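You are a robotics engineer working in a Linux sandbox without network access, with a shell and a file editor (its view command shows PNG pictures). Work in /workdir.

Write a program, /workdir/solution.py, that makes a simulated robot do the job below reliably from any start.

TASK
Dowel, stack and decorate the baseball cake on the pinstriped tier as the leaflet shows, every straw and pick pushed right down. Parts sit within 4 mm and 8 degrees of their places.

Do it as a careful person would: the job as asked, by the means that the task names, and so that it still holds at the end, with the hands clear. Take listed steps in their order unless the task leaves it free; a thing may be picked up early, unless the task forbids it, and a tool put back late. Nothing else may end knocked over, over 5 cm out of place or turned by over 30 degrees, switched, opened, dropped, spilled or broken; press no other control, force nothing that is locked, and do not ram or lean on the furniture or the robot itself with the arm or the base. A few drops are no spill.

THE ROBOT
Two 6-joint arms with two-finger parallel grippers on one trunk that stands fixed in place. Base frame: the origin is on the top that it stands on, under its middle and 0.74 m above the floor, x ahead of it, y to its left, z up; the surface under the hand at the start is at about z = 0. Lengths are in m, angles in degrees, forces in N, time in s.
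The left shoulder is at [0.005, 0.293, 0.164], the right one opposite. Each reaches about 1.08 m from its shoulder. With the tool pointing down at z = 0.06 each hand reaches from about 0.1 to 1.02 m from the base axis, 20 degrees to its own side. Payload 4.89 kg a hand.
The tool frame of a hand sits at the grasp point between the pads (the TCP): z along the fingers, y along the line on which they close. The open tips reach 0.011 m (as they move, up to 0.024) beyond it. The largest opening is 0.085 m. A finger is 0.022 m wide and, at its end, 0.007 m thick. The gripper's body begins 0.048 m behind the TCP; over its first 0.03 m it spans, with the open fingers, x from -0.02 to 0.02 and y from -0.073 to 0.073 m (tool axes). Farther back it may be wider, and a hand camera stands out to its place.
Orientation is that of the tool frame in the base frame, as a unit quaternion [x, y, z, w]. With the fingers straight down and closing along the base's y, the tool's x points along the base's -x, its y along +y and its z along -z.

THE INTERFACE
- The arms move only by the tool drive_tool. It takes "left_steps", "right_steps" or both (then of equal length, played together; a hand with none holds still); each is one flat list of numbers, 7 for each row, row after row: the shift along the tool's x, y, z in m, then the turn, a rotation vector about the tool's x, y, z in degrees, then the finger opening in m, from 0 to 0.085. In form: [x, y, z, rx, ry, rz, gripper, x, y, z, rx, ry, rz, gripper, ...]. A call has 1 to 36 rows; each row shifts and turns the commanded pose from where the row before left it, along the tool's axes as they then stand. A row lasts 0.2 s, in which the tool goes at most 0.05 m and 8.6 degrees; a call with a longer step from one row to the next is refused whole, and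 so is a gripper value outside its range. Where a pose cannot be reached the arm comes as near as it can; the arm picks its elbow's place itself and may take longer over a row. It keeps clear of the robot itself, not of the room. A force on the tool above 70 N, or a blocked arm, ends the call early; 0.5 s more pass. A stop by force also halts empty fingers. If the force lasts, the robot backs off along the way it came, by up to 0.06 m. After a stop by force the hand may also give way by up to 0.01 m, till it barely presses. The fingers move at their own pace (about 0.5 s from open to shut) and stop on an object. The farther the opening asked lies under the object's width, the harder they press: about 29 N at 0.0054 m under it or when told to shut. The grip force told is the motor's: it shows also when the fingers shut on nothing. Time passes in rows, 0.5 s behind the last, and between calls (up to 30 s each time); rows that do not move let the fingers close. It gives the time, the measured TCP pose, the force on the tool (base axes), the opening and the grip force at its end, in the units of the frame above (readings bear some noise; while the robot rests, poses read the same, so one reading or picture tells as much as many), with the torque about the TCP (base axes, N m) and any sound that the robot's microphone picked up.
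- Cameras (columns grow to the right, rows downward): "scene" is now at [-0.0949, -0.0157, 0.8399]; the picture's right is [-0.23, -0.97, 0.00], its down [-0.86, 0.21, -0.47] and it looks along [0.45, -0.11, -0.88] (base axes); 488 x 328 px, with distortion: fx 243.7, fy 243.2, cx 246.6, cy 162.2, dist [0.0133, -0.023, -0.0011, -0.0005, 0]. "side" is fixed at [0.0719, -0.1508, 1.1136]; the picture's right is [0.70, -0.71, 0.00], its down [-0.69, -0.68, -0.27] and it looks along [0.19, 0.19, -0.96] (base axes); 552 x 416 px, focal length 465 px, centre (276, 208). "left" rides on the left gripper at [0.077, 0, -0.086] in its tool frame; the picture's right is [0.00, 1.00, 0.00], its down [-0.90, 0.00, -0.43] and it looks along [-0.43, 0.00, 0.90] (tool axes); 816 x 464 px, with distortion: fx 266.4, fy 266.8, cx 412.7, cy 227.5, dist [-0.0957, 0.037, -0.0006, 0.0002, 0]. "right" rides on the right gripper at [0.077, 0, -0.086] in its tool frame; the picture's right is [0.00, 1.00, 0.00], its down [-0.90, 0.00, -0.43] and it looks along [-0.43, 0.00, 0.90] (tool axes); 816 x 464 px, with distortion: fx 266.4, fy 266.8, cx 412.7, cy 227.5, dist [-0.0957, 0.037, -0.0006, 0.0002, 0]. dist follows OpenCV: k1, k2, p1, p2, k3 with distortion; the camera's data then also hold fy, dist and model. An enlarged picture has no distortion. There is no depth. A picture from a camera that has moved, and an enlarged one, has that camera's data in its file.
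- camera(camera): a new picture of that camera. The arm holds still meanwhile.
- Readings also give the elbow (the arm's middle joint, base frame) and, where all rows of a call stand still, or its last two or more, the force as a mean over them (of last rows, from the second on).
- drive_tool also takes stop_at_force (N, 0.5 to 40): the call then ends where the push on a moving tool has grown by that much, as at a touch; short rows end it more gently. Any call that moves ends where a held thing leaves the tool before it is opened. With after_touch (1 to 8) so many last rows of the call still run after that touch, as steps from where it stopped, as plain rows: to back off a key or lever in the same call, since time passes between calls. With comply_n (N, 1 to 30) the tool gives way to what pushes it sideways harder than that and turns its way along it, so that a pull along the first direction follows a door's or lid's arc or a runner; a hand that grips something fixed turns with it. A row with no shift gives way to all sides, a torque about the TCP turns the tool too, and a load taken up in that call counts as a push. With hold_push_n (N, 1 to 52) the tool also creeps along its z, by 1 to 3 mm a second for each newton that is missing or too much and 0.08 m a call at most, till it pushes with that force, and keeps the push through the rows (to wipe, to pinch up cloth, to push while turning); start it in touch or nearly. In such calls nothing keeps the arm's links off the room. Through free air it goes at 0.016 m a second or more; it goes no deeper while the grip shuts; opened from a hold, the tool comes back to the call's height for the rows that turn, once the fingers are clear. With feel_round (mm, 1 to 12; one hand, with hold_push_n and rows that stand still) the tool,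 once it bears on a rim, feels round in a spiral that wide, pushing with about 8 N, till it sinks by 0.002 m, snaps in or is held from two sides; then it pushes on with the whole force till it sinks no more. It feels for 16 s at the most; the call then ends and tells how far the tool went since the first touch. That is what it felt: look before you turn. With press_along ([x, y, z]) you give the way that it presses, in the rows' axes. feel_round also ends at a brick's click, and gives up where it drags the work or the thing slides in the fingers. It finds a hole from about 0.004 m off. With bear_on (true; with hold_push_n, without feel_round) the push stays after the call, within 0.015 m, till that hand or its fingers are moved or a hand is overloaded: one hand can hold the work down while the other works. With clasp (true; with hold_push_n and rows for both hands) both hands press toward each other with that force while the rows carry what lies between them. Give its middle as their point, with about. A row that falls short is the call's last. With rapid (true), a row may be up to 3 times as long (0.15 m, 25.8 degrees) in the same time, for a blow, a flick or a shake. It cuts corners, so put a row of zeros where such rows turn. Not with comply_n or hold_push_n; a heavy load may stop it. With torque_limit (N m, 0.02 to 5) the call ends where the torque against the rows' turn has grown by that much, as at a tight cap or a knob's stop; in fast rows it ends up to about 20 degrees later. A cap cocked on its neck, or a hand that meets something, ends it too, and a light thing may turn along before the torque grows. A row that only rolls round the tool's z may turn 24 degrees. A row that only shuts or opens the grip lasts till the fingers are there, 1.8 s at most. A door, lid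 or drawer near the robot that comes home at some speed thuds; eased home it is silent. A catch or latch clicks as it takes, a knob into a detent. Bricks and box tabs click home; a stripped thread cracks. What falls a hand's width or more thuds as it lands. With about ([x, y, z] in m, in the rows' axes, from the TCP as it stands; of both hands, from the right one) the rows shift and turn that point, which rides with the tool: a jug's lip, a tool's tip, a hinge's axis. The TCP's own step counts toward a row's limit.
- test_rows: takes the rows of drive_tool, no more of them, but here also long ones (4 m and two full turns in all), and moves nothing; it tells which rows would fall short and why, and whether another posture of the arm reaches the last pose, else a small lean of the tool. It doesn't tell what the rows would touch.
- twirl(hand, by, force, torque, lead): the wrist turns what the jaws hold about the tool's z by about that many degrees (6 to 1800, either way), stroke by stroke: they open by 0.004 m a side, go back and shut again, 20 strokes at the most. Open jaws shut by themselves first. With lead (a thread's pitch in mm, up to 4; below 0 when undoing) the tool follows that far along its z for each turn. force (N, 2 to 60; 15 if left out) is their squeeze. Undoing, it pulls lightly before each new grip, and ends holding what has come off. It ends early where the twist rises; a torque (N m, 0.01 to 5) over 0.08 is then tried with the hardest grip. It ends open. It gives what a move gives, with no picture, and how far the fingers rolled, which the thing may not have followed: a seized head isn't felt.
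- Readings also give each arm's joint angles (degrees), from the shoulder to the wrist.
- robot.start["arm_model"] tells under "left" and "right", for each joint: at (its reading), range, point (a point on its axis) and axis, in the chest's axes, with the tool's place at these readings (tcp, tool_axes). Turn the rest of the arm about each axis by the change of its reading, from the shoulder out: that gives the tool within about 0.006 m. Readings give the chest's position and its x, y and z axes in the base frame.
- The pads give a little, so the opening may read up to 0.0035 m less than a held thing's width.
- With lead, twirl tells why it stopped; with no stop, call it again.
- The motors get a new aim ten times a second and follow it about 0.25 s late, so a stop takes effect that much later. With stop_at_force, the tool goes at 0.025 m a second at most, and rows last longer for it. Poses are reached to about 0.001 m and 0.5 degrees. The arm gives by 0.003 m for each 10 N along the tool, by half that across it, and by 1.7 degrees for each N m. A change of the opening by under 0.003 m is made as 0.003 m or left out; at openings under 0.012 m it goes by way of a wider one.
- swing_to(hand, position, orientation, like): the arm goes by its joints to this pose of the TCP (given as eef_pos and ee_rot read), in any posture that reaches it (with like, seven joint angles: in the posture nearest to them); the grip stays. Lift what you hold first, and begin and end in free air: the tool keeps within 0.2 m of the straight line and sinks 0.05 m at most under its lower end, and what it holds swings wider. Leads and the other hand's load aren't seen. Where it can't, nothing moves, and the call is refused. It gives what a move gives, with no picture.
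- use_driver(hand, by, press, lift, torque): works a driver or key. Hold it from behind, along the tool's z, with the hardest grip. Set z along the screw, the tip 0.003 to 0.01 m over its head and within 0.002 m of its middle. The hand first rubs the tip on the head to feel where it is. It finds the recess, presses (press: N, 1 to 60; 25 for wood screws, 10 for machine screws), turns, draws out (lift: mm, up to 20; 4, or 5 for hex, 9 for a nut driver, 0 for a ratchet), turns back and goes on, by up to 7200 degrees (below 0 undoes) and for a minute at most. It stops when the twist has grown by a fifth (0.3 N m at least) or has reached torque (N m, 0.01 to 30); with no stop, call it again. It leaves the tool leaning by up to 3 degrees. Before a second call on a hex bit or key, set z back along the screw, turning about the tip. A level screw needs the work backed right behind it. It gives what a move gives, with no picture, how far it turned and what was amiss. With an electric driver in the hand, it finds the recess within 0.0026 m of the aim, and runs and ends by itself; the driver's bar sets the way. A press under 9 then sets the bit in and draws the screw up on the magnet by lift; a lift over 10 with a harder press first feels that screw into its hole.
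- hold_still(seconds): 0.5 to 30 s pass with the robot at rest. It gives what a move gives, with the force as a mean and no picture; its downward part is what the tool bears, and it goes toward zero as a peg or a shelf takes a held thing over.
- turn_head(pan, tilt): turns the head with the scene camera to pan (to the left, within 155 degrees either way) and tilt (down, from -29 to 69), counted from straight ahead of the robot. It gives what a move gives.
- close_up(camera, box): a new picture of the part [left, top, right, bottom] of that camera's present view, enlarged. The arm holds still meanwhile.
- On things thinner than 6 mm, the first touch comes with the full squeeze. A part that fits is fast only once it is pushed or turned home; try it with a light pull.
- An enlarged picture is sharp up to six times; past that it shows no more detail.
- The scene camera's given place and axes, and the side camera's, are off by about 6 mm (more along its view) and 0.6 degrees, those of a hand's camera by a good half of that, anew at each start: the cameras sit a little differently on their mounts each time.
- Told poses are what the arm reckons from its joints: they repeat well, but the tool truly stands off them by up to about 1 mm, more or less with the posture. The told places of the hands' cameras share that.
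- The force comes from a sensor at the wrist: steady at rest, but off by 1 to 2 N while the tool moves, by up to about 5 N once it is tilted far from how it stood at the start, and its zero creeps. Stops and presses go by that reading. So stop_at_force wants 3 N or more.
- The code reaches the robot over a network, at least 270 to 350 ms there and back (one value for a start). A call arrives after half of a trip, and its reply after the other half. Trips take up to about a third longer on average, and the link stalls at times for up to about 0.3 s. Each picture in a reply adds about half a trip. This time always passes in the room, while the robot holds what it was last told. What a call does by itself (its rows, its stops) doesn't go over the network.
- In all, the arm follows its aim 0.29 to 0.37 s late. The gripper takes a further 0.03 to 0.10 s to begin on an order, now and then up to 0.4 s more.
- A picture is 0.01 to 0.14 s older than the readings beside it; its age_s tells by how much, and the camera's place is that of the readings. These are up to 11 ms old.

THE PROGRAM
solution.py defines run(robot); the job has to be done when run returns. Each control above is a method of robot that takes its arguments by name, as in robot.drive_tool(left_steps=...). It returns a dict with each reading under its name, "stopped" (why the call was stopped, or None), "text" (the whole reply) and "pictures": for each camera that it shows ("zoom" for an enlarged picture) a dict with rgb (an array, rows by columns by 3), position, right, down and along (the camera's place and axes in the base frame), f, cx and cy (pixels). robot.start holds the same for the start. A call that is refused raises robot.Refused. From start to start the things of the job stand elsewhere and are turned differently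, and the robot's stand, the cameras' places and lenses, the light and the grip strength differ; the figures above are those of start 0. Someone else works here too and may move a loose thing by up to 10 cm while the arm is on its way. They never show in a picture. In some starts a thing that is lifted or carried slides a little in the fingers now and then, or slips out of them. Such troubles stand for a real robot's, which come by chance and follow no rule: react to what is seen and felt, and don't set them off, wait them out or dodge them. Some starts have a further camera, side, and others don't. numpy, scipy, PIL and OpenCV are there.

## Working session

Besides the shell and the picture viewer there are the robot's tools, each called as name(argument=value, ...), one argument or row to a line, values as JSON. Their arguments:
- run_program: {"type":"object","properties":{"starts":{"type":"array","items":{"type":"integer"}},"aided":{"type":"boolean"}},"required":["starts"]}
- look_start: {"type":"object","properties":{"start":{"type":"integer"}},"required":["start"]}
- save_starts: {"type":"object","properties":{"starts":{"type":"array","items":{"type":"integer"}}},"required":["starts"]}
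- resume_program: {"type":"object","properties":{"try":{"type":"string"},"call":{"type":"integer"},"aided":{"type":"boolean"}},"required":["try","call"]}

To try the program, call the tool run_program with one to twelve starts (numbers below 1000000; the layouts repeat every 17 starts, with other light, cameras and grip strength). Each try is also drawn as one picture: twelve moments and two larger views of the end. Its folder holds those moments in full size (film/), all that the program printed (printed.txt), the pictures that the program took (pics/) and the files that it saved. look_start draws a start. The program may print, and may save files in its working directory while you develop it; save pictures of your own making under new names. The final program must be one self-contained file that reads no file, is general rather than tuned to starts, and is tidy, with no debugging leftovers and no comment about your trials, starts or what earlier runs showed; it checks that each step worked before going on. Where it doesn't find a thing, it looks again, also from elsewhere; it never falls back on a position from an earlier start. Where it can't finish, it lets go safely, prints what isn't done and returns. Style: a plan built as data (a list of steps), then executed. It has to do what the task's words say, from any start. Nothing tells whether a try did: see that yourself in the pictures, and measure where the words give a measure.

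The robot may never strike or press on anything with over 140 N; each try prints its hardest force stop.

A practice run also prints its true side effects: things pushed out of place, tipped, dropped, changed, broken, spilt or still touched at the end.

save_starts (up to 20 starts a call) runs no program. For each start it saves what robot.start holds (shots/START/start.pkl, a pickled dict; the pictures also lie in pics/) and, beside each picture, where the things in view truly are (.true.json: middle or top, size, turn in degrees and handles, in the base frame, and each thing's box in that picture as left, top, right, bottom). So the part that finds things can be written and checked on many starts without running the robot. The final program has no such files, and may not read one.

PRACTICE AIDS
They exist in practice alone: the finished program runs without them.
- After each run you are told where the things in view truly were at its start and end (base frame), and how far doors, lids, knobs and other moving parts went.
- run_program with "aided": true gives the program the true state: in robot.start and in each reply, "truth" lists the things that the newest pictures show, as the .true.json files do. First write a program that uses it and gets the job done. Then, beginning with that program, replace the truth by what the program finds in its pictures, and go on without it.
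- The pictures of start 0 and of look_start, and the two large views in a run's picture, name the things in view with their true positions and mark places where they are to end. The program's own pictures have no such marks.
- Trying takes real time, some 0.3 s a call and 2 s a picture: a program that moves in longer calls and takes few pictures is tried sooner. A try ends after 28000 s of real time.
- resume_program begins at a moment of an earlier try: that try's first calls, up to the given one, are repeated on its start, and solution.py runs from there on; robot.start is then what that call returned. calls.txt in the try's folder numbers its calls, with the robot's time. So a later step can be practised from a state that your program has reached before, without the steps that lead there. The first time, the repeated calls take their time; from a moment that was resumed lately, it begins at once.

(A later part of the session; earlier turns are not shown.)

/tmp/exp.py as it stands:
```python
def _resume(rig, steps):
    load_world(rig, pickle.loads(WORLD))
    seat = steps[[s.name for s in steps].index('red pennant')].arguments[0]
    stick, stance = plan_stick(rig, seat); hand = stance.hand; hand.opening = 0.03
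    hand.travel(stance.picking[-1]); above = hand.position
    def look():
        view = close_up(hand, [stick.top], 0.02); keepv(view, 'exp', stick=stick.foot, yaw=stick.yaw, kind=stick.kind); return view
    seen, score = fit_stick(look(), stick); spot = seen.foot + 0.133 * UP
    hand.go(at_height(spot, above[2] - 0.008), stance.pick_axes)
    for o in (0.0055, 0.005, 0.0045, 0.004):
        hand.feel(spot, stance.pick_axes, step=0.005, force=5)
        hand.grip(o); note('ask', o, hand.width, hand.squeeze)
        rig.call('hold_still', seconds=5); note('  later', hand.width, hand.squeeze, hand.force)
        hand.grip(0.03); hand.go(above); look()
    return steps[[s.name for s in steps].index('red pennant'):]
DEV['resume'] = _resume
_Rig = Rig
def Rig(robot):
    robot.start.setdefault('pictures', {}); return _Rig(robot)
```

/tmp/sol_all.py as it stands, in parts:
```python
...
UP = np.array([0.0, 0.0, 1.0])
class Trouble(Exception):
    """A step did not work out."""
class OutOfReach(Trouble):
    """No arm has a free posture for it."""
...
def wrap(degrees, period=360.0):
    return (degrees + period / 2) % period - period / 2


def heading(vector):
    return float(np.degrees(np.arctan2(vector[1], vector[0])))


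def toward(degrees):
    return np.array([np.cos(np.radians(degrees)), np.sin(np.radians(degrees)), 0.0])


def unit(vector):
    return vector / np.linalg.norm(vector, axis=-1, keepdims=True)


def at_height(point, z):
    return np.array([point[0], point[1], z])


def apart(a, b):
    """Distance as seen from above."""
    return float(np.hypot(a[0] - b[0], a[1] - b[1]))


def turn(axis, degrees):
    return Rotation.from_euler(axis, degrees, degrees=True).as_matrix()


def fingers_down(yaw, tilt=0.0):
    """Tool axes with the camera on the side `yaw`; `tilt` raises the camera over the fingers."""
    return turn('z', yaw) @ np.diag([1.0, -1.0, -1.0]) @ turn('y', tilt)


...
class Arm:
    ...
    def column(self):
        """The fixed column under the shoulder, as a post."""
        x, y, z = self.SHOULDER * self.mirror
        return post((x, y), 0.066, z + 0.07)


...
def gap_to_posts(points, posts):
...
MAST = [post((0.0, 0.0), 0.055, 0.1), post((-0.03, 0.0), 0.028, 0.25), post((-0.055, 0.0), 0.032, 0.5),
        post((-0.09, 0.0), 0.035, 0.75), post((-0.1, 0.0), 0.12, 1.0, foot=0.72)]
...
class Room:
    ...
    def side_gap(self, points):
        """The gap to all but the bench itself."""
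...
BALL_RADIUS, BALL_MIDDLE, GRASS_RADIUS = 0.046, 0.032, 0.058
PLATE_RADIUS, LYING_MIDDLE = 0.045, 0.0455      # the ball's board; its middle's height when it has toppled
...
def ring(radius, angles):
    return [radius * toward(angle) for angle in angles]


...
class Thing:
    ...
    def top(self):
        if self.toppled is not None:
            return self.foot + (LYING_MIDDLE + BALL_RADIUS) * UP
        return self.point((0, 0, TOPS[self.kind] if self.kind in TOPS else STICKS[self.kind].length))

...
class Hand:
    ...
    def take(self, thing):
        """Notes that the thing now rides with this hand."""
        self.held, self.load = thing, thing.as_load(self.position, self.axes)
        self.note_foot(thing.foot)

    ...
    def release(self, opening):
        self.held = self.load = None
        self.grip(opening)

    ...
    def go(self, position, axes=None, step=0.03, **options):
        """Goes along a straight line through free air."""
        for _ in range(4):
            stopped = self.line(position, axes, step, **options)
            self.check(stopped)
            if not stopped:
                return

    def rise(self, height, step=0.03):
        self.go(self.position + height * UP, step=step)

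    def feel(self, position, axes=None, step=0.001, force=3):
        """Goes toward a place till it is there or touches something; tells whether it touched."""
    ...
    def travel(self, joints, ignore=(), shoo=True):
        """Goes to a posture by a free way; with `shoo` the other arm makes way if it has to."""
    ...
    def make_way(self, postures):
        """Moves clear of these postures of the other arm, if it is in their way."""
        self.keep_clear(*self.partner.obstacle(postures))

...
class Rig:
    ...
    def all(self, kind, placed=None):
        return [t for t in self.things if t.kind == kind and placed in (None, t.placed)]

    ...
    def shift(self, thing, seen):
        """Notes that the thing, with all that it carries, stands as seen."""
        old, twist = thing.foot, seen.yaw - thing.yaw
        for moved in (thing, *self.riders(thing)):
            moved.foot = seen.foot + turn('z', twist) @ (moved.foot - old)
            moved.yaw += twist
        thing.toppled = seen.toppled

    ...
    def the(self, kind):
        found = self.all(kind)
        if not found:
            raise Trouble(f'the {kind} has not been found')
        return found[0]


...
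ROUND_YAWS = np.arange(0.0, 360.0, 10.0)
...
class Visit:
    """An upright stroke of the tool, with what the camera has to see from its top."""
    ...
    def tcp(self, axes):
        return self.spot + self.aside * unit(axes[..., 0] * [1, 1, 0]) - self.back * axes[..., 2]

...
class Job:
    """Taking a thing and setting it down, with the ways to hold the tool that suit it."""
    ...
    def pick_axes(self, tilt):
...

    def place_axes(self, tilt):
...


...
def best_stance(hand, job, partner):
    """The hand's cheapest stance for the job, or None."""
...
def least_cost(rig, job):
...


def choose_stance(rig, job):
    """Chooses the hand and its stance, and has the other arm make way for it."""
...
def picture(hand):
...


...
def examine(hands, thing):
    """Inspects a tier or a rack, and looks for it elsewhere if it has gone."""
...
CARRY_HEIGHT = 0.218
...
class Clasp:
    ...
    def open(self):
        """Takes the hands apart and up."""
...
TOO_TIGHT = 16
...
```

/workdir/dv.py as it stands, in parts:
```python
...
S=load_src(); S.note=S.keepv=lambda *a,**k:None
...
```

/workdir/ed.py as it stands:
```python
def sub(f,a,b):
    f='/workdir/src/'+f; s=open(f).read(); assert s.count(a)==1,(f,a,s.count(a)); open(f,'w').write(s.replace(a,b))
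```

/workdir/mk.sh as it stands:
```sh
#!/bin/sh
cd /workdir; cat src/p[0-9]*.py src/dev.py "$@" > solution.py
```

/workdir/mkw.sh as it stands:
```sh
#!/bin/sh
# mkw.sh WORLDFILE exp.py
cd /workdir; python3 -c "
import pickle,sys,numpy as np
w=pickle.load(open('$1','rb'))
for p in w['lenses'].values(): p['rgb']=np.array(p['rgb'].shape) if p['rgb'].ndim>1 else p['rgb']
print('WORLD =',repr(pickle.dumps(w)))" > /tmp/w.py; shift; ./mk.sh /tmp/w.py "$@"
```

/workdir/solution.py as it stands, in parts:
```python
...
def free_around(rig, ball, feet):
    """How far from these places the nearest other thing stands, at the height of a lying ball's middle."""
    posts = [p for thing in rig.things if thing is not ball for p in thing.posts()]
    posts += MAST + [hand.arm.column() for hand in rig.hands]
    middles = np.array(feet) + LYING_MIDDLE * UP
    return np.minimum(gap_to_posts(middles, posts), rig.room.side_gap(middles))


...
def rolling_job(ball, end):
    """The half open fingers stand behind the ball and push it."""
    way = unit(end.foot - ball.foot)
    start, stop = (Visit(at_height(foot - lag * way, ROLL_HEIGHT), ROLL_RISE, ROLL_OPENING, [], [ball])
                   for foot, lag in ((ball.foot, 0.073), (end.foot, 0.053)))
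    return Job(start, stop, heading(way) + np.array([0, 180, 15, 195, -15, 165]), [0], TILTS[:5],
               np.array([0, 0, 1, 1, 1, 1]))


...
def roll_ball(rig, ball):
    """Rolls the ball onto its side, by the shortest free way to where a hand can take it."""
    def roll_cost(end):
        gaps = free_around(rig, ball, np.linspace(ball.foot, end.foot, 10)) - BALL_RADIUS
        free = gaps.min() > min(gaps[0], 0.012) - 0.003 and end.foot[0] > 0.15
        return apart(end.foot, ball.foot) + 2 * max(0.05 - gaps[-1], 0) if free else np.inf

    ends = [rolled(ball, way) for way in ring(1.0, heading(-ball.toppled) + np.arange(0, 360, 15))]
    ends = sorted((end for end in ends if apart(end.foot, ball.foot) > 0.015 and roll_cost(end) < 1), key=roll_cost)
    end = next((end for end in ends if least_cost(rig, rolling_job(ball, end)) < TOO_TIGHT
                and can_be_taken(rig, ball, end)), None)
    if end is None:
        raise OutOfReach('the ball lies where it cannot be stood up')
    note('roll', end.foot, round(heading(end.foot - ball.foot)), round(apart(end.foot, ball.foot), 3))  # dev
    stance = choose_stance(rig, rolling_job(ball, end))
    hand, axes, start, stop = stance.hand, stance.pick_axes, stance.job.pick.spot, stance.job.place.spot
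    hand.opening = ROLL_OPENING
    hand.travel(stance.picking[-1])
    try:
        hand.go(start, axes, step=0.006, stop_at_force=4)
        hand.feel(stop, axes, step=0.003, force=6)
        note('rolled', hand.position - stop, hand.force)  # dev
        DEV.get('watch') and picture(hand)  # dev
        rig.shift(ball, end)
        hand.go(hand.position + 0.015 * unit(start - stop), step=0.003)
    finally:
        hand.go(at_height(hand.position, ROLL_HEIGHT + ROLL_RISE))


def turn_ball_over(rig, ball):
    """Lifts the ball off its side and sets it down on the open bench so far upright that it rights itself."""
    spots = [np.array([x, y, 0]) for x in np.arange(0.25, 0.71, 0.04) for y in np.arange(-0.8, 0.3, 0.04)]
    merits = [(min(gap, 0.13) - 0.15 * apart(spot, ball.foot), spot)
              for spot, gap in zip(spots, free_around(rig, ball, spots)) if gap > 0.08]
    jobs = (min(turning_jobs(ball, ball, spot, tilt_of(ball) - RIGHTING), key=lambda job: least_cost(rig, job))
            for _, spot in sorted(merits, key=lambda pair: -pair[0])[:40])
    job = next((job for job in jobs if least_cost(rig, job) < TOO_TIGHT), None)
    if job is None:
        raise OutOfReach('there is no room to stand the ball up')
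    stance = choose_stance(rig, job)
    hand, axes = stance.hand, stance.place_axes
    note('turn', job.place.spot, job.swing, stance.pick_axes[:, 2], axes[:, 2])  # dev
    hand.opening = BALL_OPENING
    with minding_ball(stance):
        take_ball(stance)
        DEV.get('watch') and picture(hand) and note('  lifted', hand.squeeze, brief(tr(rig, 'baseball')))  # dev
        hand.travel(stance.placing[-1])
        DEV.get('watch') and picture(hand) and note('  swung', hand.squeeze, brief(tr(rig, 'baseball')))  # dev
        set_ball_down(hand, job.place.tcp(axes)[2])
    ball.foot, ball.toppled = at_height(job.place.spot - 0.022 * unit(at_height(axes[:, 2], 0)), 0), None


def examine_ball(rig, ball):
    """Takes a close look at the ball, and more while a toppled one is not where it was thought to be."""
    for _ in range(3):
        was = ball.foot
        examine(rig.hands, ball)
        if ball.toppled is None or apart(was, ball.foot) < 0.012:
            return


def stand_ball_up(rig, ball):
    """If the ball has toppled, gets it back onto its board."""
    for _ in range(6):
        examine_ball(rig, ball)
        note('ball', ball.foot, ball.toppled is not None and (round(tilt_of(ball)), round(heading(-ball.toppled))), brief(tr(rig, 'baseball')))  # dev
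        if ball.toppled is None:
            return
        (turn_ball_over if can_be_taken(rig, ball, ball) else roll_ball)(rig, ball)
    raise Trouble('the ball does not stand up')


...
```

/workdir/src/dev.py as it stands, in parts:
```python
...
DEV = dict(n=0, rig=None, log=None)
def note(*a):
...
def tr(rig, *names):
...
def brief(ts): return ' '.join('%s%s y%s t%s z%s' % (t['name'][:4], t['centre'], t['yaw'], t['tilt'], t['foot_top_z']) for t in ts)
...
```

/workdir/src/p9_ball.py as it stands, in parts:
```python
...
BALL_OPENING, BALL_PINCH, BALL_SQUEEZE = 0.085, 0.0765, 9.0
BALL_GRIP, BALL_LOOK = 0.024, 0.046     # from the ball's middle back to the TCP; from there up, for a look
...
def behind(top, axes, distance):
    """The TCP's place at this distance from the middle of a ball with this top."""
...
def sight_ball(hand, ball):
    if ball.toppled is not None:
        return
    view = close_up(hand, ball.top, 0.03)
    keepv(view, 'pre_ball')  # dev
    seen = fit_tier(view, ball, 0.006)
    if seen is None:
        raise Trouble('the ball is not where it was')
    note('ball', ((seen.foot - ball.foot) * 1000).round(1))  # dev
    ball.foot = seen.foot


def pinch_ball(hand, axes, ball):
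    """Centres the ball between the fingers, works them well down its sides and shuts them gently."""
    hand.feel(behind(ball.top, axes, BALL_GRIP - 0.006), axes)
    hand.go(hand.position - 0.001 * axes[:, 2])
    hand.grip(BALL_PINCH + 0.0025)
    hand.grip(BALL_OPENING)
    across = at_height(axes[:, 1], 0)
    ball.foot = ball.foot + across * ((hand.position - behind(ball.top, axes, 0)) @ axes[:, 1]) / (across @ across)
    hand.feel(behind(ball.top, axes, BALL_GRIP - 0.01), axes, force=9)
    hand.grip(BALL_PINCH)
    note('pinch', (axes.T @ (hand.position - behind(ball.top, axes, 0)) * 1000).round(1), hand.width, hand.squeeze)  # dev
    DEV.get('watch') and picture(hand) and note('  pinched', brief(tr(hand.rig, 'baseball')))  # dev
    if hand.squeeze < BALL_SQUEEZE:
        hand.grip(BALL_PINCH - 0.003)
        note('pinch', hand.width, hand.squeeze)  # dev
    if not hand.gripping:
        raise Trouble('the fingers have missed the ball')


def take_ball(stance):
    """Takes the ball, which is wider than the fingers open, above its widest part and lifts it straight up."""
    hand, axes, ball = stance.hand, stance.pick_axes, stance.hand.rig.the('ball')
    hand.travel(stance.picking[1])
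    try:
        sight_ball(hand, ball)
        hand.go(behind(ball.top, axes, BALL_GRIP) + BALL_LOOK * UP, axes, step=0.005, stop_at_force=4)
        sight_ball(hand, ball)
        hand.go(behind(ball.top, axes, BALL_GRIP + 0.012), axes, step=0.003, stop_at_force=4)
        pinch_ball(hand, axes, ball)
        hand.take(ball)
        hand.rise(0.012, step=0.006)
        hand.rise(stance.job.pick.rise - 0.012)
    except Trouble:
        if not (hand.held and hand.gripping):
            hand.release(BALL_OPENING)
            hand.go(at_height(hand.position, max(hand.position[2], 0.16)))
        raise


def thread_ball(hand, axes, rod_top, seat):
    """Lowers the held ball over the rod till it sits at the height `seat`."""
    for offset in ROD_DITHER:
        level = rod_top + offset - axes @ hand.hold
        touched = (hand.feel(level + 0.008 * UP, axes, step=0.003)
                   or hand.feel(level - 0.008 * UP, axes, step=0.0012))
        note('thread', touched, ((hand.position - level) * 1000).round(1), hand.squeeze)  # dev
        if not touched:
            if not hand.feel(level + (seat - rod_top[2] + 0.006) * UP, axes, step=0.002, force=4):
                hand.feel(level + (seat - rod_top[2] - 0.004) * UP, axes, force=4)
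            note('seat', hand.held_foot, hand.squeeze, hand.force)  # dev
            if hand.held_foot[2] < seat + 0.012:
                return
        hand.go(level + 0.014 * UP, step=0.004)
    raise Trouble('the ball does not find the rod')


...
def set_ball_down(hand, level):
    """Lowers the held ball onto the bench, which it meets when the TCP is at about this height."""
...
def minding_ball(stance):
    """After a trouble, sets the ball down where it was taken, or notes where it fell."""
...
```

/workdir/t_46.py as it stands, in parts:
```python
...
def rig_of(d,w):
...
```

```bash
cd /workdir; sed -i 's/+ 230/+ 260/' e28.py; ./mkw.sh runs/053_start58/w_short_straw_3.world e28.py; for r in 061 062 063 064 065 066; do echo "== $r"; grep -v "measure\|lying\|stance" runs/${r}_start58/log.txt | cut -c1-170 | sed -n 3,16p; done
```

```text
== 061
 622 pinch [  0.7   0.  -27.7] 0.08 16.5
 666 ball [ 0.5877 -0.5252  0.    ] (166, -25) base[0.585, -0.525, 0.039] y22.0 t168 z[-0.013, 0.092]
 666 strokes 0.033 [(130, 49), (130, 49), (125, 57)] [ 0.4919 -0.4001  0.032 ]
 681 touch [-0.   0.3  1. ] [0.4 0.2 0. ]
 689 rolled None [ -0.2   0.3 -10.4] [0.6 0.2 1.5]
 694 ball [ 0.5687 -0.5059  0.    ] (153, 126) base[0.568, -0.508, 0.04] y24.0 t154 z[-0.019, 0.099]
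 694 strokes 0.033 [(126, 29), (126, 29), (126, 57)] [ 0.4946 -0.404   0.032 ]
 709 touch [-0.4 -0.8 -2.3] [ 0.1 -0.1  0.1]
 718 rolled None [  0.6  -1.3 -28.6] [-0.1  0.3  2.3]
 722 ball [ 0.5659 -0.5052  0.    ] (156, 116) base[0.568, -0.508, 0.04] y24.0 t154 z[-0.019, 0.099]
 722 strokes 0.033 [(116, 31), (116, 31), (116, 57)] [ 0.5087 -0.3902  0.032 ]
 737 touch [ 0.2 -1.   1. ] [ 0.1 -0.1  0.5]
 746 rolled None [  0.2  -0.1 -27.8] [ 0.5 -0.4  1.4]
 750 ball [ 0.5696 -0.5059  0.    ] (153, 128) base[0.568, -0.508, 0.04] y23.0 t154 z[-0.019, 0.099]
== 062
 622 pinch [  0.6   0.5 -25.7] 0.0804 15.8
 647 ball [ 0.5396 -0.54    0.    ] (94, 48) base[0.534, -0.547, 0.044] y1.0 t108 z[-0.021, 0.108]
 647 strokes [(48, 52)] [ 0.5938 -0.4803  0.032 ]
 657 touch [ 0.3 -0.3 15.3] [0.2 0.2 0.9]
 659   part 0 [-0.2  0.1 -2.8] [-0.3 -0.1  2.8] base[0.534, -0.547, 0.042] y1.0 t108 z[-0.023, 0.107]
 663   part 21 [  0.1   0.5 -13.1] [ 0.2 -0.7  1.6] base[0.546, -0.54, 0.041] y15.0 t128 z[-0.027, 0.108]
 667   part 42 [  0.5  -0.3 -21. ] [0.5 0.  0.7] base[0.557, -0.531, 0.04] y21.0 t148 z[-0.022, 0.101]
 670   part 52 [  0.   -0.7 -24.3] [0.3 0.1 0.6] base[0.563, -0.526, 0.039] y23.0 t159 z[-0.014, 0.093]
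 670 rolled [ 0.3 -1.  -9.1] [0.3 0.1 0.6]
 683 ball [ 0.5657 -0.5368  0.    ] (155, -125) base[0.566, -0.535, 0.04] y17.0 t154 z[-0.024, 0.103]
 683 strokes [(-125, 113)] [ 0.4915 -0.642   0.032 ]
 700 touch [ 0.  -0.4 -1. ] [0.8 0.3 0.3]
 702   part 0 [-0.3 -0.7 -1.7] [0.6 1.  3. ] base[0.566, -0.535, 0.039] y17.0 t154 z[-0.025, 0.103]
 706   part 22 [-0.2 -2.1 -3. ] [0.3 1.4 3.1] base[0.557, -0.548, 0.04] y7.0 t131 z[-0.035, 0.115]
== 063
 623 pinch [  0.1  -0.1 -20.9] 0.0804 18.3
 649 ball [ 0.5451 -0.5367  0.    ] (92, 35) base[0.538, -0.545, 0.044] y0.0 t108 z[-0.021, 0.108]
 649 strokes [(35, 57)] [ 0.6102 -0.491   0.032 ]
 674 ball [ 0.5359 -0.5484  0.    ] (110, -148) base[0.538, -0.545, 0.044] y0.0 t108 z[-0.021, 0.108]
 674 strokes [(72, 85), (137, 103)] [ 0.4723 -0.4048  0.032 ]
 684 touch [-0.  -0.1 17. ] [0.3 0.  0.4]
 686   part 0 [ 0.  -0.2 -2.1] [ 0.1 -0.3  2.4] base[0.538, -0.545, 0.042] y0.0 t108 z[-0.022, 0.107]
 690   part 21 [-0.3  0.1  2. ] [-0.2 -0.5  4.2] base[0.541, -0.537, 0.041] y23.0 t118 z[-0.02, 0.102]
 694   part 43 [-0.9 -0.4  0.3] [-0.3  0.3  2.2] base[0.544, -0.527, 0.04] y38.0 t128 z[-0.027, 0.107]
 698   part 64 [-0.8  0.4 -4.1] [ 0.5  0.  -0.1] base[0.563, -0.485, 0.04] y52.0 t141 z[-0.027, 0.108]
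 702   part 85 [ -0.5   0.4 -17.2] [-0.1 -0.2  1.8] base[0.552, -0.499, 0.04] y51.0 t141 z[-0.029, 0.109]
 702 rolled [-0.5  0.3 -0.3] [-0.1 -0.2  1.8]
 708 ball [ 0.5514 -0.4929  0.    ] (142, 151) base[0.554, -0.494, 0.04] y52.0 t140 z[-0.025, 0.105]
 708 strokes [(151, 107)] [ 0.4479 -0.4353  0.032 ]
== 064
 622 pinch [  0.7  -0.1 -25.8] 0.0804 18.2
 652 ball [ 0.576  -0.5305  0.    ] (154, -123) base[0.575, -0.528, 0.04] y21.0 t154 z[-0.024, 0.103]
 652 strokes [(104, 57), (132, 100)] [ 0.4894 -0.4028  0.032 ]
 666 touch [ 0.1 -0.6  1.8] [ 0.3 -0.2  0.4]
 669   part 0 [ 0.4  0.5 -1.4] [0.4 0.3 2.8] base[0.576, -0.527, 0.039] y21.0 t155 z[-0.024, 0.102]
 673   part 21 [-0.2 -0.5 -2.4] [ 0.9 -0.5  3.5] base[0.573, -0.514, 0.038] y27.0 t163 z[-0.017, 0.093]
 677   part 43 [-0.4 -0.3 -3.9] [ 0.2 -0.3  0.6] base[0.571, -0.503, 0.039] y32.0 t155 z[-0.022, 0.101]
 680   part 57 [ -0.9  -0.6 -10.6] [ 0.4 -0.1  1. ] base[0.572, -0.498, 0.039] y32.0 t152 z[-0.021, 0.1]
 680 rolled [-0.8 -1.2 -8.9] [ 0.4 -0.1  1. ]
 691 ball [ 0.5732 -0.4966  0.    ] (154, 136) base[0.573, -0.499, 0.04] y32.0 t154 z[-0.02, 0.099]
 691 strokes [(136, 116)] [ 0.4826 -0.4099  0.032 ]
 714 touch [ 0.1  0.7 -2.5] [-0.8 -0.2  1.6]
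 717   part 0 [-0.2  0.1 -1. ] [-0.5 -0.5  2.9] base[0.574, -0.5, 0.039] y32.0 t156 z[-0.019, 0.097]
 721   part 21 [  0.4  -0.1 -14. ] [-0.4 -0.7  0.2] base[0.573, -0.499, 0.04] y32.0 t154 z[-0.02, 0.099]
== 065
 622 pinch [  0.5  -0.3 -27.7] 0.0804 15.8
 658 ball [ 0.534 -0.551  0.   ] (102, -148) base[0.536, -0.547, 0.045] y-15.0 t100 z[-0.016, 0.106]
 658 strokes [(70, 94), (137, 100)] [ 0.4772 -0.4027  0.032 ]
 673 touch True [0.4 0.2 0.7] [-0.1  0.   0.7]
 677   part 0 -9.5 [-0.4 -2.1  7.5] base[0.538, -0.545, 0.042] y-6.0 t103 z[-0.02, 0.104]
 681   part 13 -17.8 [-0.1  0.4  5.5] base[0.542, -0.534, 0.041] y28.0 t116 z[-0.019, 0.1]
 685   part 26 -16.9 [0.1 0.1 0.8] base[0.548, -0.524, 0.041] y40.0 t130 z[-0.027, 0.108]
 690   part 39 -7.6 [ 0.4 -0.2 -0.1] base[0.582, -0.503, 0.039] y32.0 t168 z[-0.012, 0.091]
 693   part 52 2.0 [ 0.2 -0.3  0.2] base[0.585, -0.504, 0.039] y33.0 t168 z[-0.012, 0.09]
 704 ball [ 0.5868 -0.5011  0.    ] (168, 27) base[0.585, -0.504, 0.039] y33.0 t168 z[-0.012, 0.09]
 704 strokes [(148, 47), (132, 100)] [ 0.4792 -0.3974  0.032 ]
 722 touch True [ 0.1  0.2 -0.1] [0.3 0.2 0.1]
 725   part 0 1.4 [ 0.9 -0.7  3.7] base[0.58, -0.501, 0.038] y32.0 t166 z[-0.015, 0.091]
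 729   part 13 4.2 [ 0.6  0.  -0.5] base[0.569, -0.498, 0.039] y32.0 t154 z[-0.02, 0.098]
== 066
 622 pinch [  0.3  -0.4 -25.3] 0.0804 16.2
 653 ball [ 0.5398 -0.5421  0.    ] (111, -155) base[0.543, -0.539, 0.044] y-6.0 t108 z[-0.021, 0.108]
 653 strokes [(66, 84), (130, 100)] [ 0.494 -0.395  0.032]
 662 touch True [-0.1 -0.  17.2] [ 0.4  0.  -0.2]
 674   part 42 21.6 [0.  0.1 0.2] base[0.578, -0.507, 0.039] y41.0 t168 z[-0.012, 0.091]
 685 ball [ 0.5765 -0.507   0.    ] (168, 138) base[0.578, -0.506, 0.039] y41.0 t168 z[-0.012, 0.09]
 685 strokes [(117, 31), (123, 100)] [ 0.504  -0.3901  0.032 ]
 701 touch True [ 0.6 -0.3  1.3] [0.5 0.  0.2]
 706   part 16 7.3 [ 0.4 -0.1  0.6] base[0.576, -0.495, 0.039] y42.0 t154 z[-0.02, 0.099]
 718 ball [ 0.5759 -0.4927  0.    ] (155, 120) base[0.576, -0.495, 0.04] y42.0 t154 z[-0.02, 0.099]
 718 strokes [(120, 117)] [ 0.5123 -0.3837  0.032 ]
 736 touch True [ 0.2  0.4 -0. ] [0.2 0.1 0.5]
 743   part 27 26.8 [ 0.3 -0.4  0. ] base[0.572, -0.487, 0.04] y40.0 t141 z[-0.025, 0.105]
 758 ball [ 0.5704 -0.485   0.    ] (142, 122) base[0.572, -0.487, 0.04] y40.0 t141 z[-0.025, 0.105]
```

resume_program(
  try="053_start58",
  call=232,
  aided=true,
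)

```text
start 58: the program ran to its end; ended at 707 s after 45 calls; force stops 0; side effects: none; picture: runs/069_start58/film.png
truly, at the start (base frame, m): pinstriped tier middle [0.352, -0.223, 0.054], turned -90.0 degrees; grass tier middle [0.442, 0.009, 0.031], turned -87.0 degrees; baseball tier middle [0.517, -0.555, 0.039], turned -144.0 degrees; long dowel straw middle [0.238, -0.054, 0.067], turned 86.0 degrees; long dowel straw middle [0.291, 0.034, 0.067], turned 86.0 degrees; long dowel straw middle [0.288, -0.011, 0.067], turned 86.0 degrees; long dowel straw middle [0.284, -0.057, 0.067], turned 86.0 degrees; short dowel straw middle [0.249, 0.084, 0.049], turned 86.0 degrees; short dowel straw middle [0.245, 0.038, 0.049], turned 86.0 degrees; short dowel straw middle [0.242, -0.008, 0.049], turned 86.0 degrees; centre rod middle [0.295, 0.08, 0.099], turned 86.0 degrees; bat candle middle [0.331, -0.486, 0.063], turned 95.0 degrees; bat candle middle [0.335, -0.532, 0.063], turned 95.0 degrees; bat candle middle [0.339, -0.578, 0.063], turned 95.0 degrees; bat candle middle [0.343, -0.624, 0.063], turned 95.0 degrees; bat candle middle [0.381, -0.528, 0.063], turned 95.0 degrees
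truly, at the end (base frame, m): pinstriped tier middle [0.352, -0.223, 0.054], turned -90.0 degrees; grass tier middle [0.352, -0.222, 0.138], turned -91.0 degrees; baseball tier middle [0.579, -0.545, 0.039], turned -85.0 degrees; short dowel straw middle [0.383, -0.223, 0.14], turned 123.0 degrees; centre rod middle [0.351, -0.223, 0.106], turned 66.0 degrees; bat candle middle [0.331, -0.486, 0.063], turned 95.0 degrees; bat candle middle [0.335, -0.532, 0.063], turned 95.0 degrees; bat candle middle [0.339, -0.578, 0.063], turned 95.0 degrees; bat candle middle [0.343, -0.624, 0.063], turned 95.0 degrees; bat candle middle [0.381, -0.528, 0.063], turned 95.0 degrees; pennant middle [0.375, -0.454, 0.072], turned 95.0 degrees; pennant middle [0.392, -0.648, 0.072], turned -85.0 degrees; star topper middle [0.385, -0.574, 0.061], turned -85.0 degrees; topper holder middle [0.36, -0.553, 0.02], turned -85.0 degrees
```

```bash
cd /workdir; cut -c1-200 runs/069_start58/log.txt; ls runs/069_start58/pics | grep png; cat t_v.py
```

```text
 594 topple 0.012289869427680969 [-0.9513 -0.1677  0.2588]
 604 ball [-0.5  0.4  0. ]
 622 pinch [ -0.3   0.4 -25.4] 0.08 17.5
 648 measure ball 0.34 [ 14. -16.]
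 648 lying 0.21 0.38 [ 0.5077 -0.5513  0.0455] [-0.9791  0.0289 -0.2011]
 653 measure ball 0.24 [-16. -14.]
 653 lying 0.33 0.4 [ 0.5049 -0.5495  0.0455] [-0.9733  0.0187 -0.2286]
 653 ball [ 0.5049 -0.5495  0.    ] (103, -1) base[0.498, -0.551, 0.045] y-76.0 t100 z[-0.026, 0.115]
 653 stance right 2.1 24
 653 turn [ 0.57   -0.56    0.0455] -73.21416960620388 [ 0.4067 -0.0078 -0.9135] [-0.3786 -0.6557 -0.6532]
 680 pinch [  1.    1.1 -23.3] 0.0804 18.4
 680   pinched base[0.5, -0.547, 0.045] y-75.0 t100 z[-0.026, 0.115]
 685   lifted 18.1 base[0.5, -0.547, 0.133] y-75.0 t100 z[0.063, 0.204]
 690   swung 17.2 base[0.567, -0.561, 0.141] y-83.0 t27 z[0.077, 0.205]
 707 measure ball 0.96 [-2. -6.]
 707 ball [ 0.5801 -0.546   0.    ] False base[0.579, -0.545, 0.039] y-85.0 t0 z[0.0, 0.078]
281_zoom.png
299_zoom.png
302_zoom.png
312_right.png
315_right.png
318_right.png
324_zoom.png
from dv import *
import sys
ims=[]
for pat in sys.argv[2:]:
    for f in sorted(glob.glob(pat)):
        v=lv(f); im=bgr(v); cv2.putText(im,f.split('start')[-1][:-4],(5,22),0,0.8,(0,0,255),2); ims.append(im)
c=int(sys.argv[1]); tile(ims,cols=c,size=(1632//c,928//c))
```

```bash
cd /workdir; cat > src/p9a_roll.py <<'EOF'


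# ---------------------------------------------------------------- standing a fallen ball up

ROLL_OPENING, ROLL_HEIGHT, ROLL_RISE, RUN_UP = 0.024, 0.06, 0.08, 0.03
ROLL_TILTS = ((0, 0), (0, 12), (0, -12), (14, 0), (-14, 0), (24, 0), (-24, 0), (0, 26), (0, -26), (34, 0), (-34, 0))
SLIGHT_TILTS = [(0, pitch) for pitch in (0, 8, -8, 16, -16, 24, -24, 33, -33)] + [(14, 0), (-14, 0)]
STEEP_TILTS = [(0, pitch) for pitch in (42, -42, 50, 58, 65, 72)]
# Tilts of the ball: it rests on its side; its board's rim nears the bench; it rights itself.
ON_ITS_SIDE, ON_ITS_RIM, RIGHTING = 104, 95, 38


def tilt_of(top):
    return np.degrees(np.arccos(np.clip(top[..., 2], -1, 1)))


def free_around(rig, ball, feet):
    """How far from these places the nearest other thing stands, at the height of a lying ball's middle."""
    posts = [p for thing in rig.things if thing is not ball for p in thing.posts()]
    posts += MAST + [hand.arm.column() for hand in rig.hands]
    middles = np.array(feet) + LYING_MIDDLE * UP
    return np.minimum(gap_to_posts(middles, posts), rig.room.side_gap(middles))


def fingers_miss_board(tops):
    """Whether the fingers can pinch a ball whose top points these ways in the tool's frame."""
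    fingers = np.array(list(itertools.product((-0.011, 0, 0.011), (-0.04, 0.04), -np.arange(0.012, 0.06, 0.002))))
    below = -tops @ fingers.T
    aside = np.sqrt((fingers ** 2).sum(1) - below ** 2 + 1e-12)
    return ((below < BALL_MIDDLE - 0.007) | (aside > PLATE_RADIUS + 0.002)).all(1)


def swing_for(tilt, top):
    """The least swing from a tool's tilt that stands the ball in it up, else that which lays it on its side."""
    pitches = np.arange(-56, 57, 2)
    tilts = tilt_of(np.array([fingers_down(0) @ turn('xy', (tilt[0], 0)) @ turn('y', p) @ top for p in pitches]))
    upright = tilts.min() < RIGHTING
    costs = np.maximum(tilts - RIGHTING + 10, 0) if upright else abs(tilts - ON_ITS_SIDE)
    return pitches[np.argmin(costs + abs(pitches) / 10)] - tilt[1], upright


def lying_visit(ball, foot, back=BALL_GRIP):
    return Visit(foot + LYING_MIDDLE * UP, ROLL_RISE, BALL_OPENING, [], [ball], back=back)


def taking_job(rig, ball, lying, tilts):
    """The best way for the open fingers to run up to the ball as it lies, or None."""
    best = (TOO_TIGHT + 10, None)
    for tilt in tilts:
        job = Job(lying_visit(ball, lying.foot, BALL_GRIP + RUN_UP), lying_visit(ball, lying.foot), turns=[0], tilts=[tilt])
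        tops = lying.toppled @ job.pick_axes(tilt)
        usable = fingers_miss_board(tops)
        if usable.any() and np.hypot(*tilt) / 12 < best[0]:
            costs = [3 * abs(top[1]) + 5 * (not swing_for(tilt, top)[1]) for top in tops[usable]]
            job = replace(job, yaws=ROUND_YAWS[usable], yaw_costs=np.array(costs))
            best = min(best, (least_cost(rig, job), job), key=lambda pair: pair[0])
    return best[1]


def turning_stance(rig, ball, taking):
    """The stance of the same hand that sets the taken ball down again, on open bench."""
    hand, axes, (tilt,) = taking.hand, taking.pick_axes, taking.job.tilts
    yaw = heading((axes @ turn('xy', tilt).T)[:, 0])
    swing, _ = swing_for(tilt, ball.toppled @ axes)
    spots = [np.array([x, y, 0]) for x in np.arange(0.25, 0.71, 0.04) for y in np.arange(-0.8, 0.3, 0.04)]
    merits = [(min(gap, 0.15) - 0.1 * apart(spot, ball.foot), spot)
              for spot, gap in zip(spots, free_around(rig, ball, spots)) if gap > 0.075]
    for _, spot in sorted(merits, key=lambda pair: -pair[0])[:40]:
        job = Job(taking.job.place, lying_visit(ball, spot), [yaw], tilts=[tilt], swing=swing)
        stance = best_stance(hand, job, partner=False)
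        if stance and stance.cost < taking.cost + 8:
            return stance
    raise OutOfReach('there is no room to stand the ball up')


def turn_ball_over(rig, ball, job):
    """Lifts the toppled ball and sets it down so far upright that it rights itself, or at least on its side."""
    taking = choose_stance(rig, job)
    stance, hand, axes = turning_stance(rig, ball, taking), taking.hand, taking.pick_axes
    note('turn', job.tilts, stance.job.place.spot, stance.job.swing, axes[:, 2], stance.place_axes[:, 2])  # dev
    hand.partner.make_way(stance.placing)
    hand.opening = BALL_OPENING
    hand.travel(taking.picking[-1])
    with minding_ball(stance):
        with reaching_for_ball(hand):
            hand.go(job.pick.tcp(axes), axes, step=0.005, stop_at_force=4)
            hand.go(behind(ball.top, axes, BALL_GRIP + 0.012), axes, step=0.003, stop_at_force=4)
            pinch_ball(hand, axes, ball)
        hand.go(job.pick.tcp(axes) + 0.03 * UP, step=0.008)
        DEV.get('watch') and picture(hand) and note('  lifted', hand.squeeze, brief(tr(rig, 'baseball')))  # dev
        hand.travel(stance.placing[-1])
        DEV.get('watch') and picture(hand) and note('  swung', hand.squeeze, brief(tr(rig, 'baseball')))  # dev
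        set_ball_down(hand, stance.job.place.tcp(stance.place_axes)[2])
    ball.foot, ball.toppled = at_height(stance.job.place.spot, 0), stance.place_axes @ axes.T @ ball.toppled
    if tilt_of(ball.toppled) < 60:
        ball.foot, ball.toppled = ball.foot - 0.02 * unit(at_height(ball.toppled, 0)), None


def rolled(ball, way, farther):
    """The toppled ball as it lies when pushed this way till its board's rim nears the bench, and farther."""
    ahead, high = -ball.toppled @ way, -ball.toppled[2]
    goal = np.arccos(min(-np.cos(np.radians(ON_ITS_RIM)) / np.hypot(ahead, high), 1))
    angle = max(goal - np.arctan2(ahead, high), 0)
    return replace(ball, foot=ball.foot + (angle * BALL_RADIUS + farther) * way,
                   toppled=Rotation.from_rotvec(angle * np.cross(UP, way)).apply(ball.toppled))


def rolling_job(ball, end):
    """The half open fingers stand behind the ball and push it."""
    way = unit(end.foot - ball.foot)
    start = Visit(at_height(ball.foot - 0.075 * way, ROLL_HEIGHT), ROLL_RISE, ROLL_OPENING, [])
    stop = replace(start, spot=at_height(end.foot - 0.054 * way, ROLL_HEIGHT), ignore=[ball])
    askew = np.array([0, 180, 15, 195, -15, 165])
    return Job(start, stop, heading(way) + askew, [0], ROLL_TILTS, abs(wrap(askew, 180)) / 15)


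def rolling_ends(rig, ball):
    """Where a hand can push the ball to; short ways that end on open bench come first."""
    options = []
    for way, farther in itertools.product(ring(1.0, heading(-ball.toppled) + np.arange(0, 360, 10)), (0, 0.04, 0.09)):
        end = rolled(ball, way, farther)
        gaps = free_around(rig, ball, np.linspace(ball.foot, end.foot, 12)) - BALL_RADIUS
        if apart(end.foot, ball.foot) > 0.015 and gaps.min() > min(gaps[0], 0.012) - 0.003 and end.foot[0] > 0.15:
            options.append((apart(end.foot, ball.foot) + 3 * max(0.05 - gaps[-1], 0), end))
    return (end for _, end in sorted(options, key=lambda pair: pair[0])
            if least_cost(rig, rolling_job(ball, end)) < TOO_TIGHT + 6)


def roll_ball(rig, ball, end):
    note('roll', end.foot, round(heading(end.foot - ball.foot)), round(apart(end.foot, ball.foot), 3))  # dev
    stance = choose_stance(rig, rolling_job(ball, end))
    hand, axes, start, stop = stance.hand, stance.pick_axes, stance.job.pick.spot, stance.job.place.spot
    hand.opening = ROLL_OPENING
    hand.travel(stance.picking[-1])
    try:
        hand.go(start, axes, step=0.006, stop_at_force=4)
        hand.feel(stop, axes, step=0.003, force=6)
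        note('rolled', hand.position - stop, hand.force)  # dev
        DEV.get('watch') and picture(hand) and note('  pushed', brief(tr(rig, 'baseball')))  # dev
        rig.shift(ball, end)
        hand.go(hand.position + 0.015 * unit(start - stop), step=0.003)
    finally:
        hand.go(at_height(hand.position, ROLL_HEIGHT + ROLL_RISE))


def next_move(rig, ball):
    """What brings the toppled ball nearer to standing, as (action, its aim); the surest means come first."""
    job = taking_job(rig, ball, ball, SLIGHT_TILTS) if tilt_of(ball.toppled) < ON_ITS_SIDE + 16 else None
    if job:
        return turn_ball_over, job
    ends = list(itertools.islice(rolling_ends(rig, ball), 8))
    for end in ends:
        if taking_job(rig, ball, end, SLIGHT_TILTS):
            return roll_ball, end
    job = taking_job(rig, ball, ball, SLIGHT_TILTS + STEEP_TILTS)
    if job:
        return turn_ball_over, job
    if ends:
        return roll_ball, ends[0]
    raise OutOfReach('the ball lies where it cannot be stood up')


def examine_ball(rig, ball):
    """Takes a close look at the ball, and more while a toppled one is not where it was thought to be."""
    for _ in range(3):
        was = ball.foot
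        examine(rig.hands, ball)
        if ball.toppled is None or apart(was, ball.foot) < 0.012:
            return


def stand_ball_up(rig, ball):
    """If the ball has toppled, gets it back onto its board."""
    for _ in range(6):
        examine_ball(rig, ball)
        note('ball', ball.foot, ball.toppled is not None and (round(tilt_of(ball.toppled)), round(heading(-ball.toppled))), brief(tr(rig, 'baseball')))  # dev
        if ball.toppled is None:
            return
        rig.room.right_wall = min(rig.room.right_wall, max(ball.foot[1] - 0.043, rig.room.right_wall - 0.012))
        action, aim = next_move(rig, ball)
        action(rig, ball, aim)
    raise Trouble('the ball does not stand up')
EOF
python3 - <<'EOF'
from ed import sub
sub('p9_ball.py','''    if ball.toppled is not None:
        return
''','')
s=open('src/p9_ball.py').read()
a=s.index("        raise Trouble('the fingers have missed the ball')"); b=s.index("def thread_ball")
s=s[:a]+'''        raise Trouble('the fingers have missed the ball')
    hand.take(ball)
    hand.rise(0.012, step=0.006)


@contextmanager
def reaching_for_ball(hand):
    """After a trouble, takes the empty hand back and up."""
    try:
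        yield
    except Trouble:
        if not (hand.held and hand.gripping):
            hand.release(BALL_OPENING)
            hand.go(hand.position - 0.02 * hand.axes[:, 2], step=0.008)
            hand.go(at_height(hand.position, max(hand.position[2], 0.16)))
        raise


def take_ball(stance):
    """Takes the ball, which is wider than the fingers open, above its widest part and lifts it straight up."""
    hand, axes, ball = stance.hand, stance.pick_axes, stance.hand.rig.the('ball')
    hand.travel(stance.picking[1])
    with reaching_for_ball(hand):
        sight_ball(hand, ball)
        hand.go(behind(ball.top, axes, BALL_GRIP) + BALL_LOOK * UP, axes, step=0.005, stop_at_force=4)
        sight_ball(hand, ball)
        hand.go(behind(ball.top, axes, BALL_GRIP + 0.012), axes, step=0.003, stop_at_force=4)
        pinch_ball(hand, axes, ball)
    hand.rise(CARRY_HEIGHT - 0.012)


'''+s[b:]
open('src/p9_ball.py','w').write(s)
EOF
cat > t_roll.py <<'EOF'
from t_46 import *
import time,sys
CASES=(('053_start58',(0.431,-0.683),140),('057_start81',(0.396,-0.17),155),('057_start65',(0.659,-0.585),167),('053_start67',(0.616,-0.124),143))
for d,pos,tilt0 in CASES:
  print(d,pos)
  for tilt in (tilt0,106):
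   print('  ',tilt,end=': ')
   for hd in range(0,360,60):
    rig=rig_of('runs/'+d,'w_short_straw_3'); b=rig.the('ball'); b.foot=np.array([*pos,0]); b.toppled=-np.sin(np.radians(tilt))*S.toward(hd)+np.cos(np.radians(tilt))*S.UP
    rig.room.right_wall = min(rig.room.right_wall, max(b.foot[1] - 0.043, rig.room.right_wall - 0.012))
    t0=time.time()
    try:
        a,aim=S.next_move(rig,b)
        print(hd,'R%d/%d'%(S.heading(aim.foot-b.foot),1000*S.apart(aim.foot,b.foot)) if a is S.roll_ball else 'T%s c%.0f'%(aim.tilts[0],S.least_cost(rig,aim)),end='')
    except S.Trouble as t: print(hd,'--',end='')
    print(' %.0fs | '%(time.time()-t0),end='',flush=True)
   print()
EOF
./mk.sh; python3 t_roll.py
```

```text
053_start58 (0.431, -0.683)
   140: 0 -- 3s | 60 -- 3s | 120 -- 3s | 180 T(0, 65) c12 2s | 240 T(0, 58) c10 4s | 300 -- 4s | 
   106: 0 -- 3s | 60 -- 3s | 120 -- 4s | 180 T(0, 65) c17 3s | 240 T(0, 58) c10 3s | 300 -- 3s | 
057_start81 (0.396, -0.17)
   155: 0 R-100/71 4s | 60 R49/48 4s | 120 R-100/83 5s | 180 R-99/64 2s | 240 R-100/49 2s | 300 R-99/52 3s | 
   106: 0 T(0, 0) c5 0s | 60 T(0, 33) c4 0s | 120 T(0, 16) c1 0s | 180 T(0, 16) c1 0s | 240 T(0, 33) c9 0s | 300 T(0, 16) c4 0s | 
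057_start65 (0.659, -0.585)
   167: 0 T(0, 65) c18 5s | 60 -- 5s | 120 -- 5s | 180 -- 5s | 240 T(0, 65) c12 6s | 300 T(0, 50) c10 6s | 
   106: 0 T(0, 65) c19 7s | 60 R0/16 6s | 120 -- 6s | 180 -- 6s | 240 T(0, 65) c13 5s | 300 T(0, -33) c3 0s | 
053_start67 (0.616, -0.124)
   143: 0 -- 10s | 60 T(0, 50) c13 10s | 120 -- 7s | 180 -- 10s | 240 -- 8s | 300 -- 9s | 
   106: 0 -- 12s | 60 T(0, -33) c6 1s | 120 T(0, -33) c6 0s | 180 -- 6s | 240 -- 8s | 300 -- 9s | 
```

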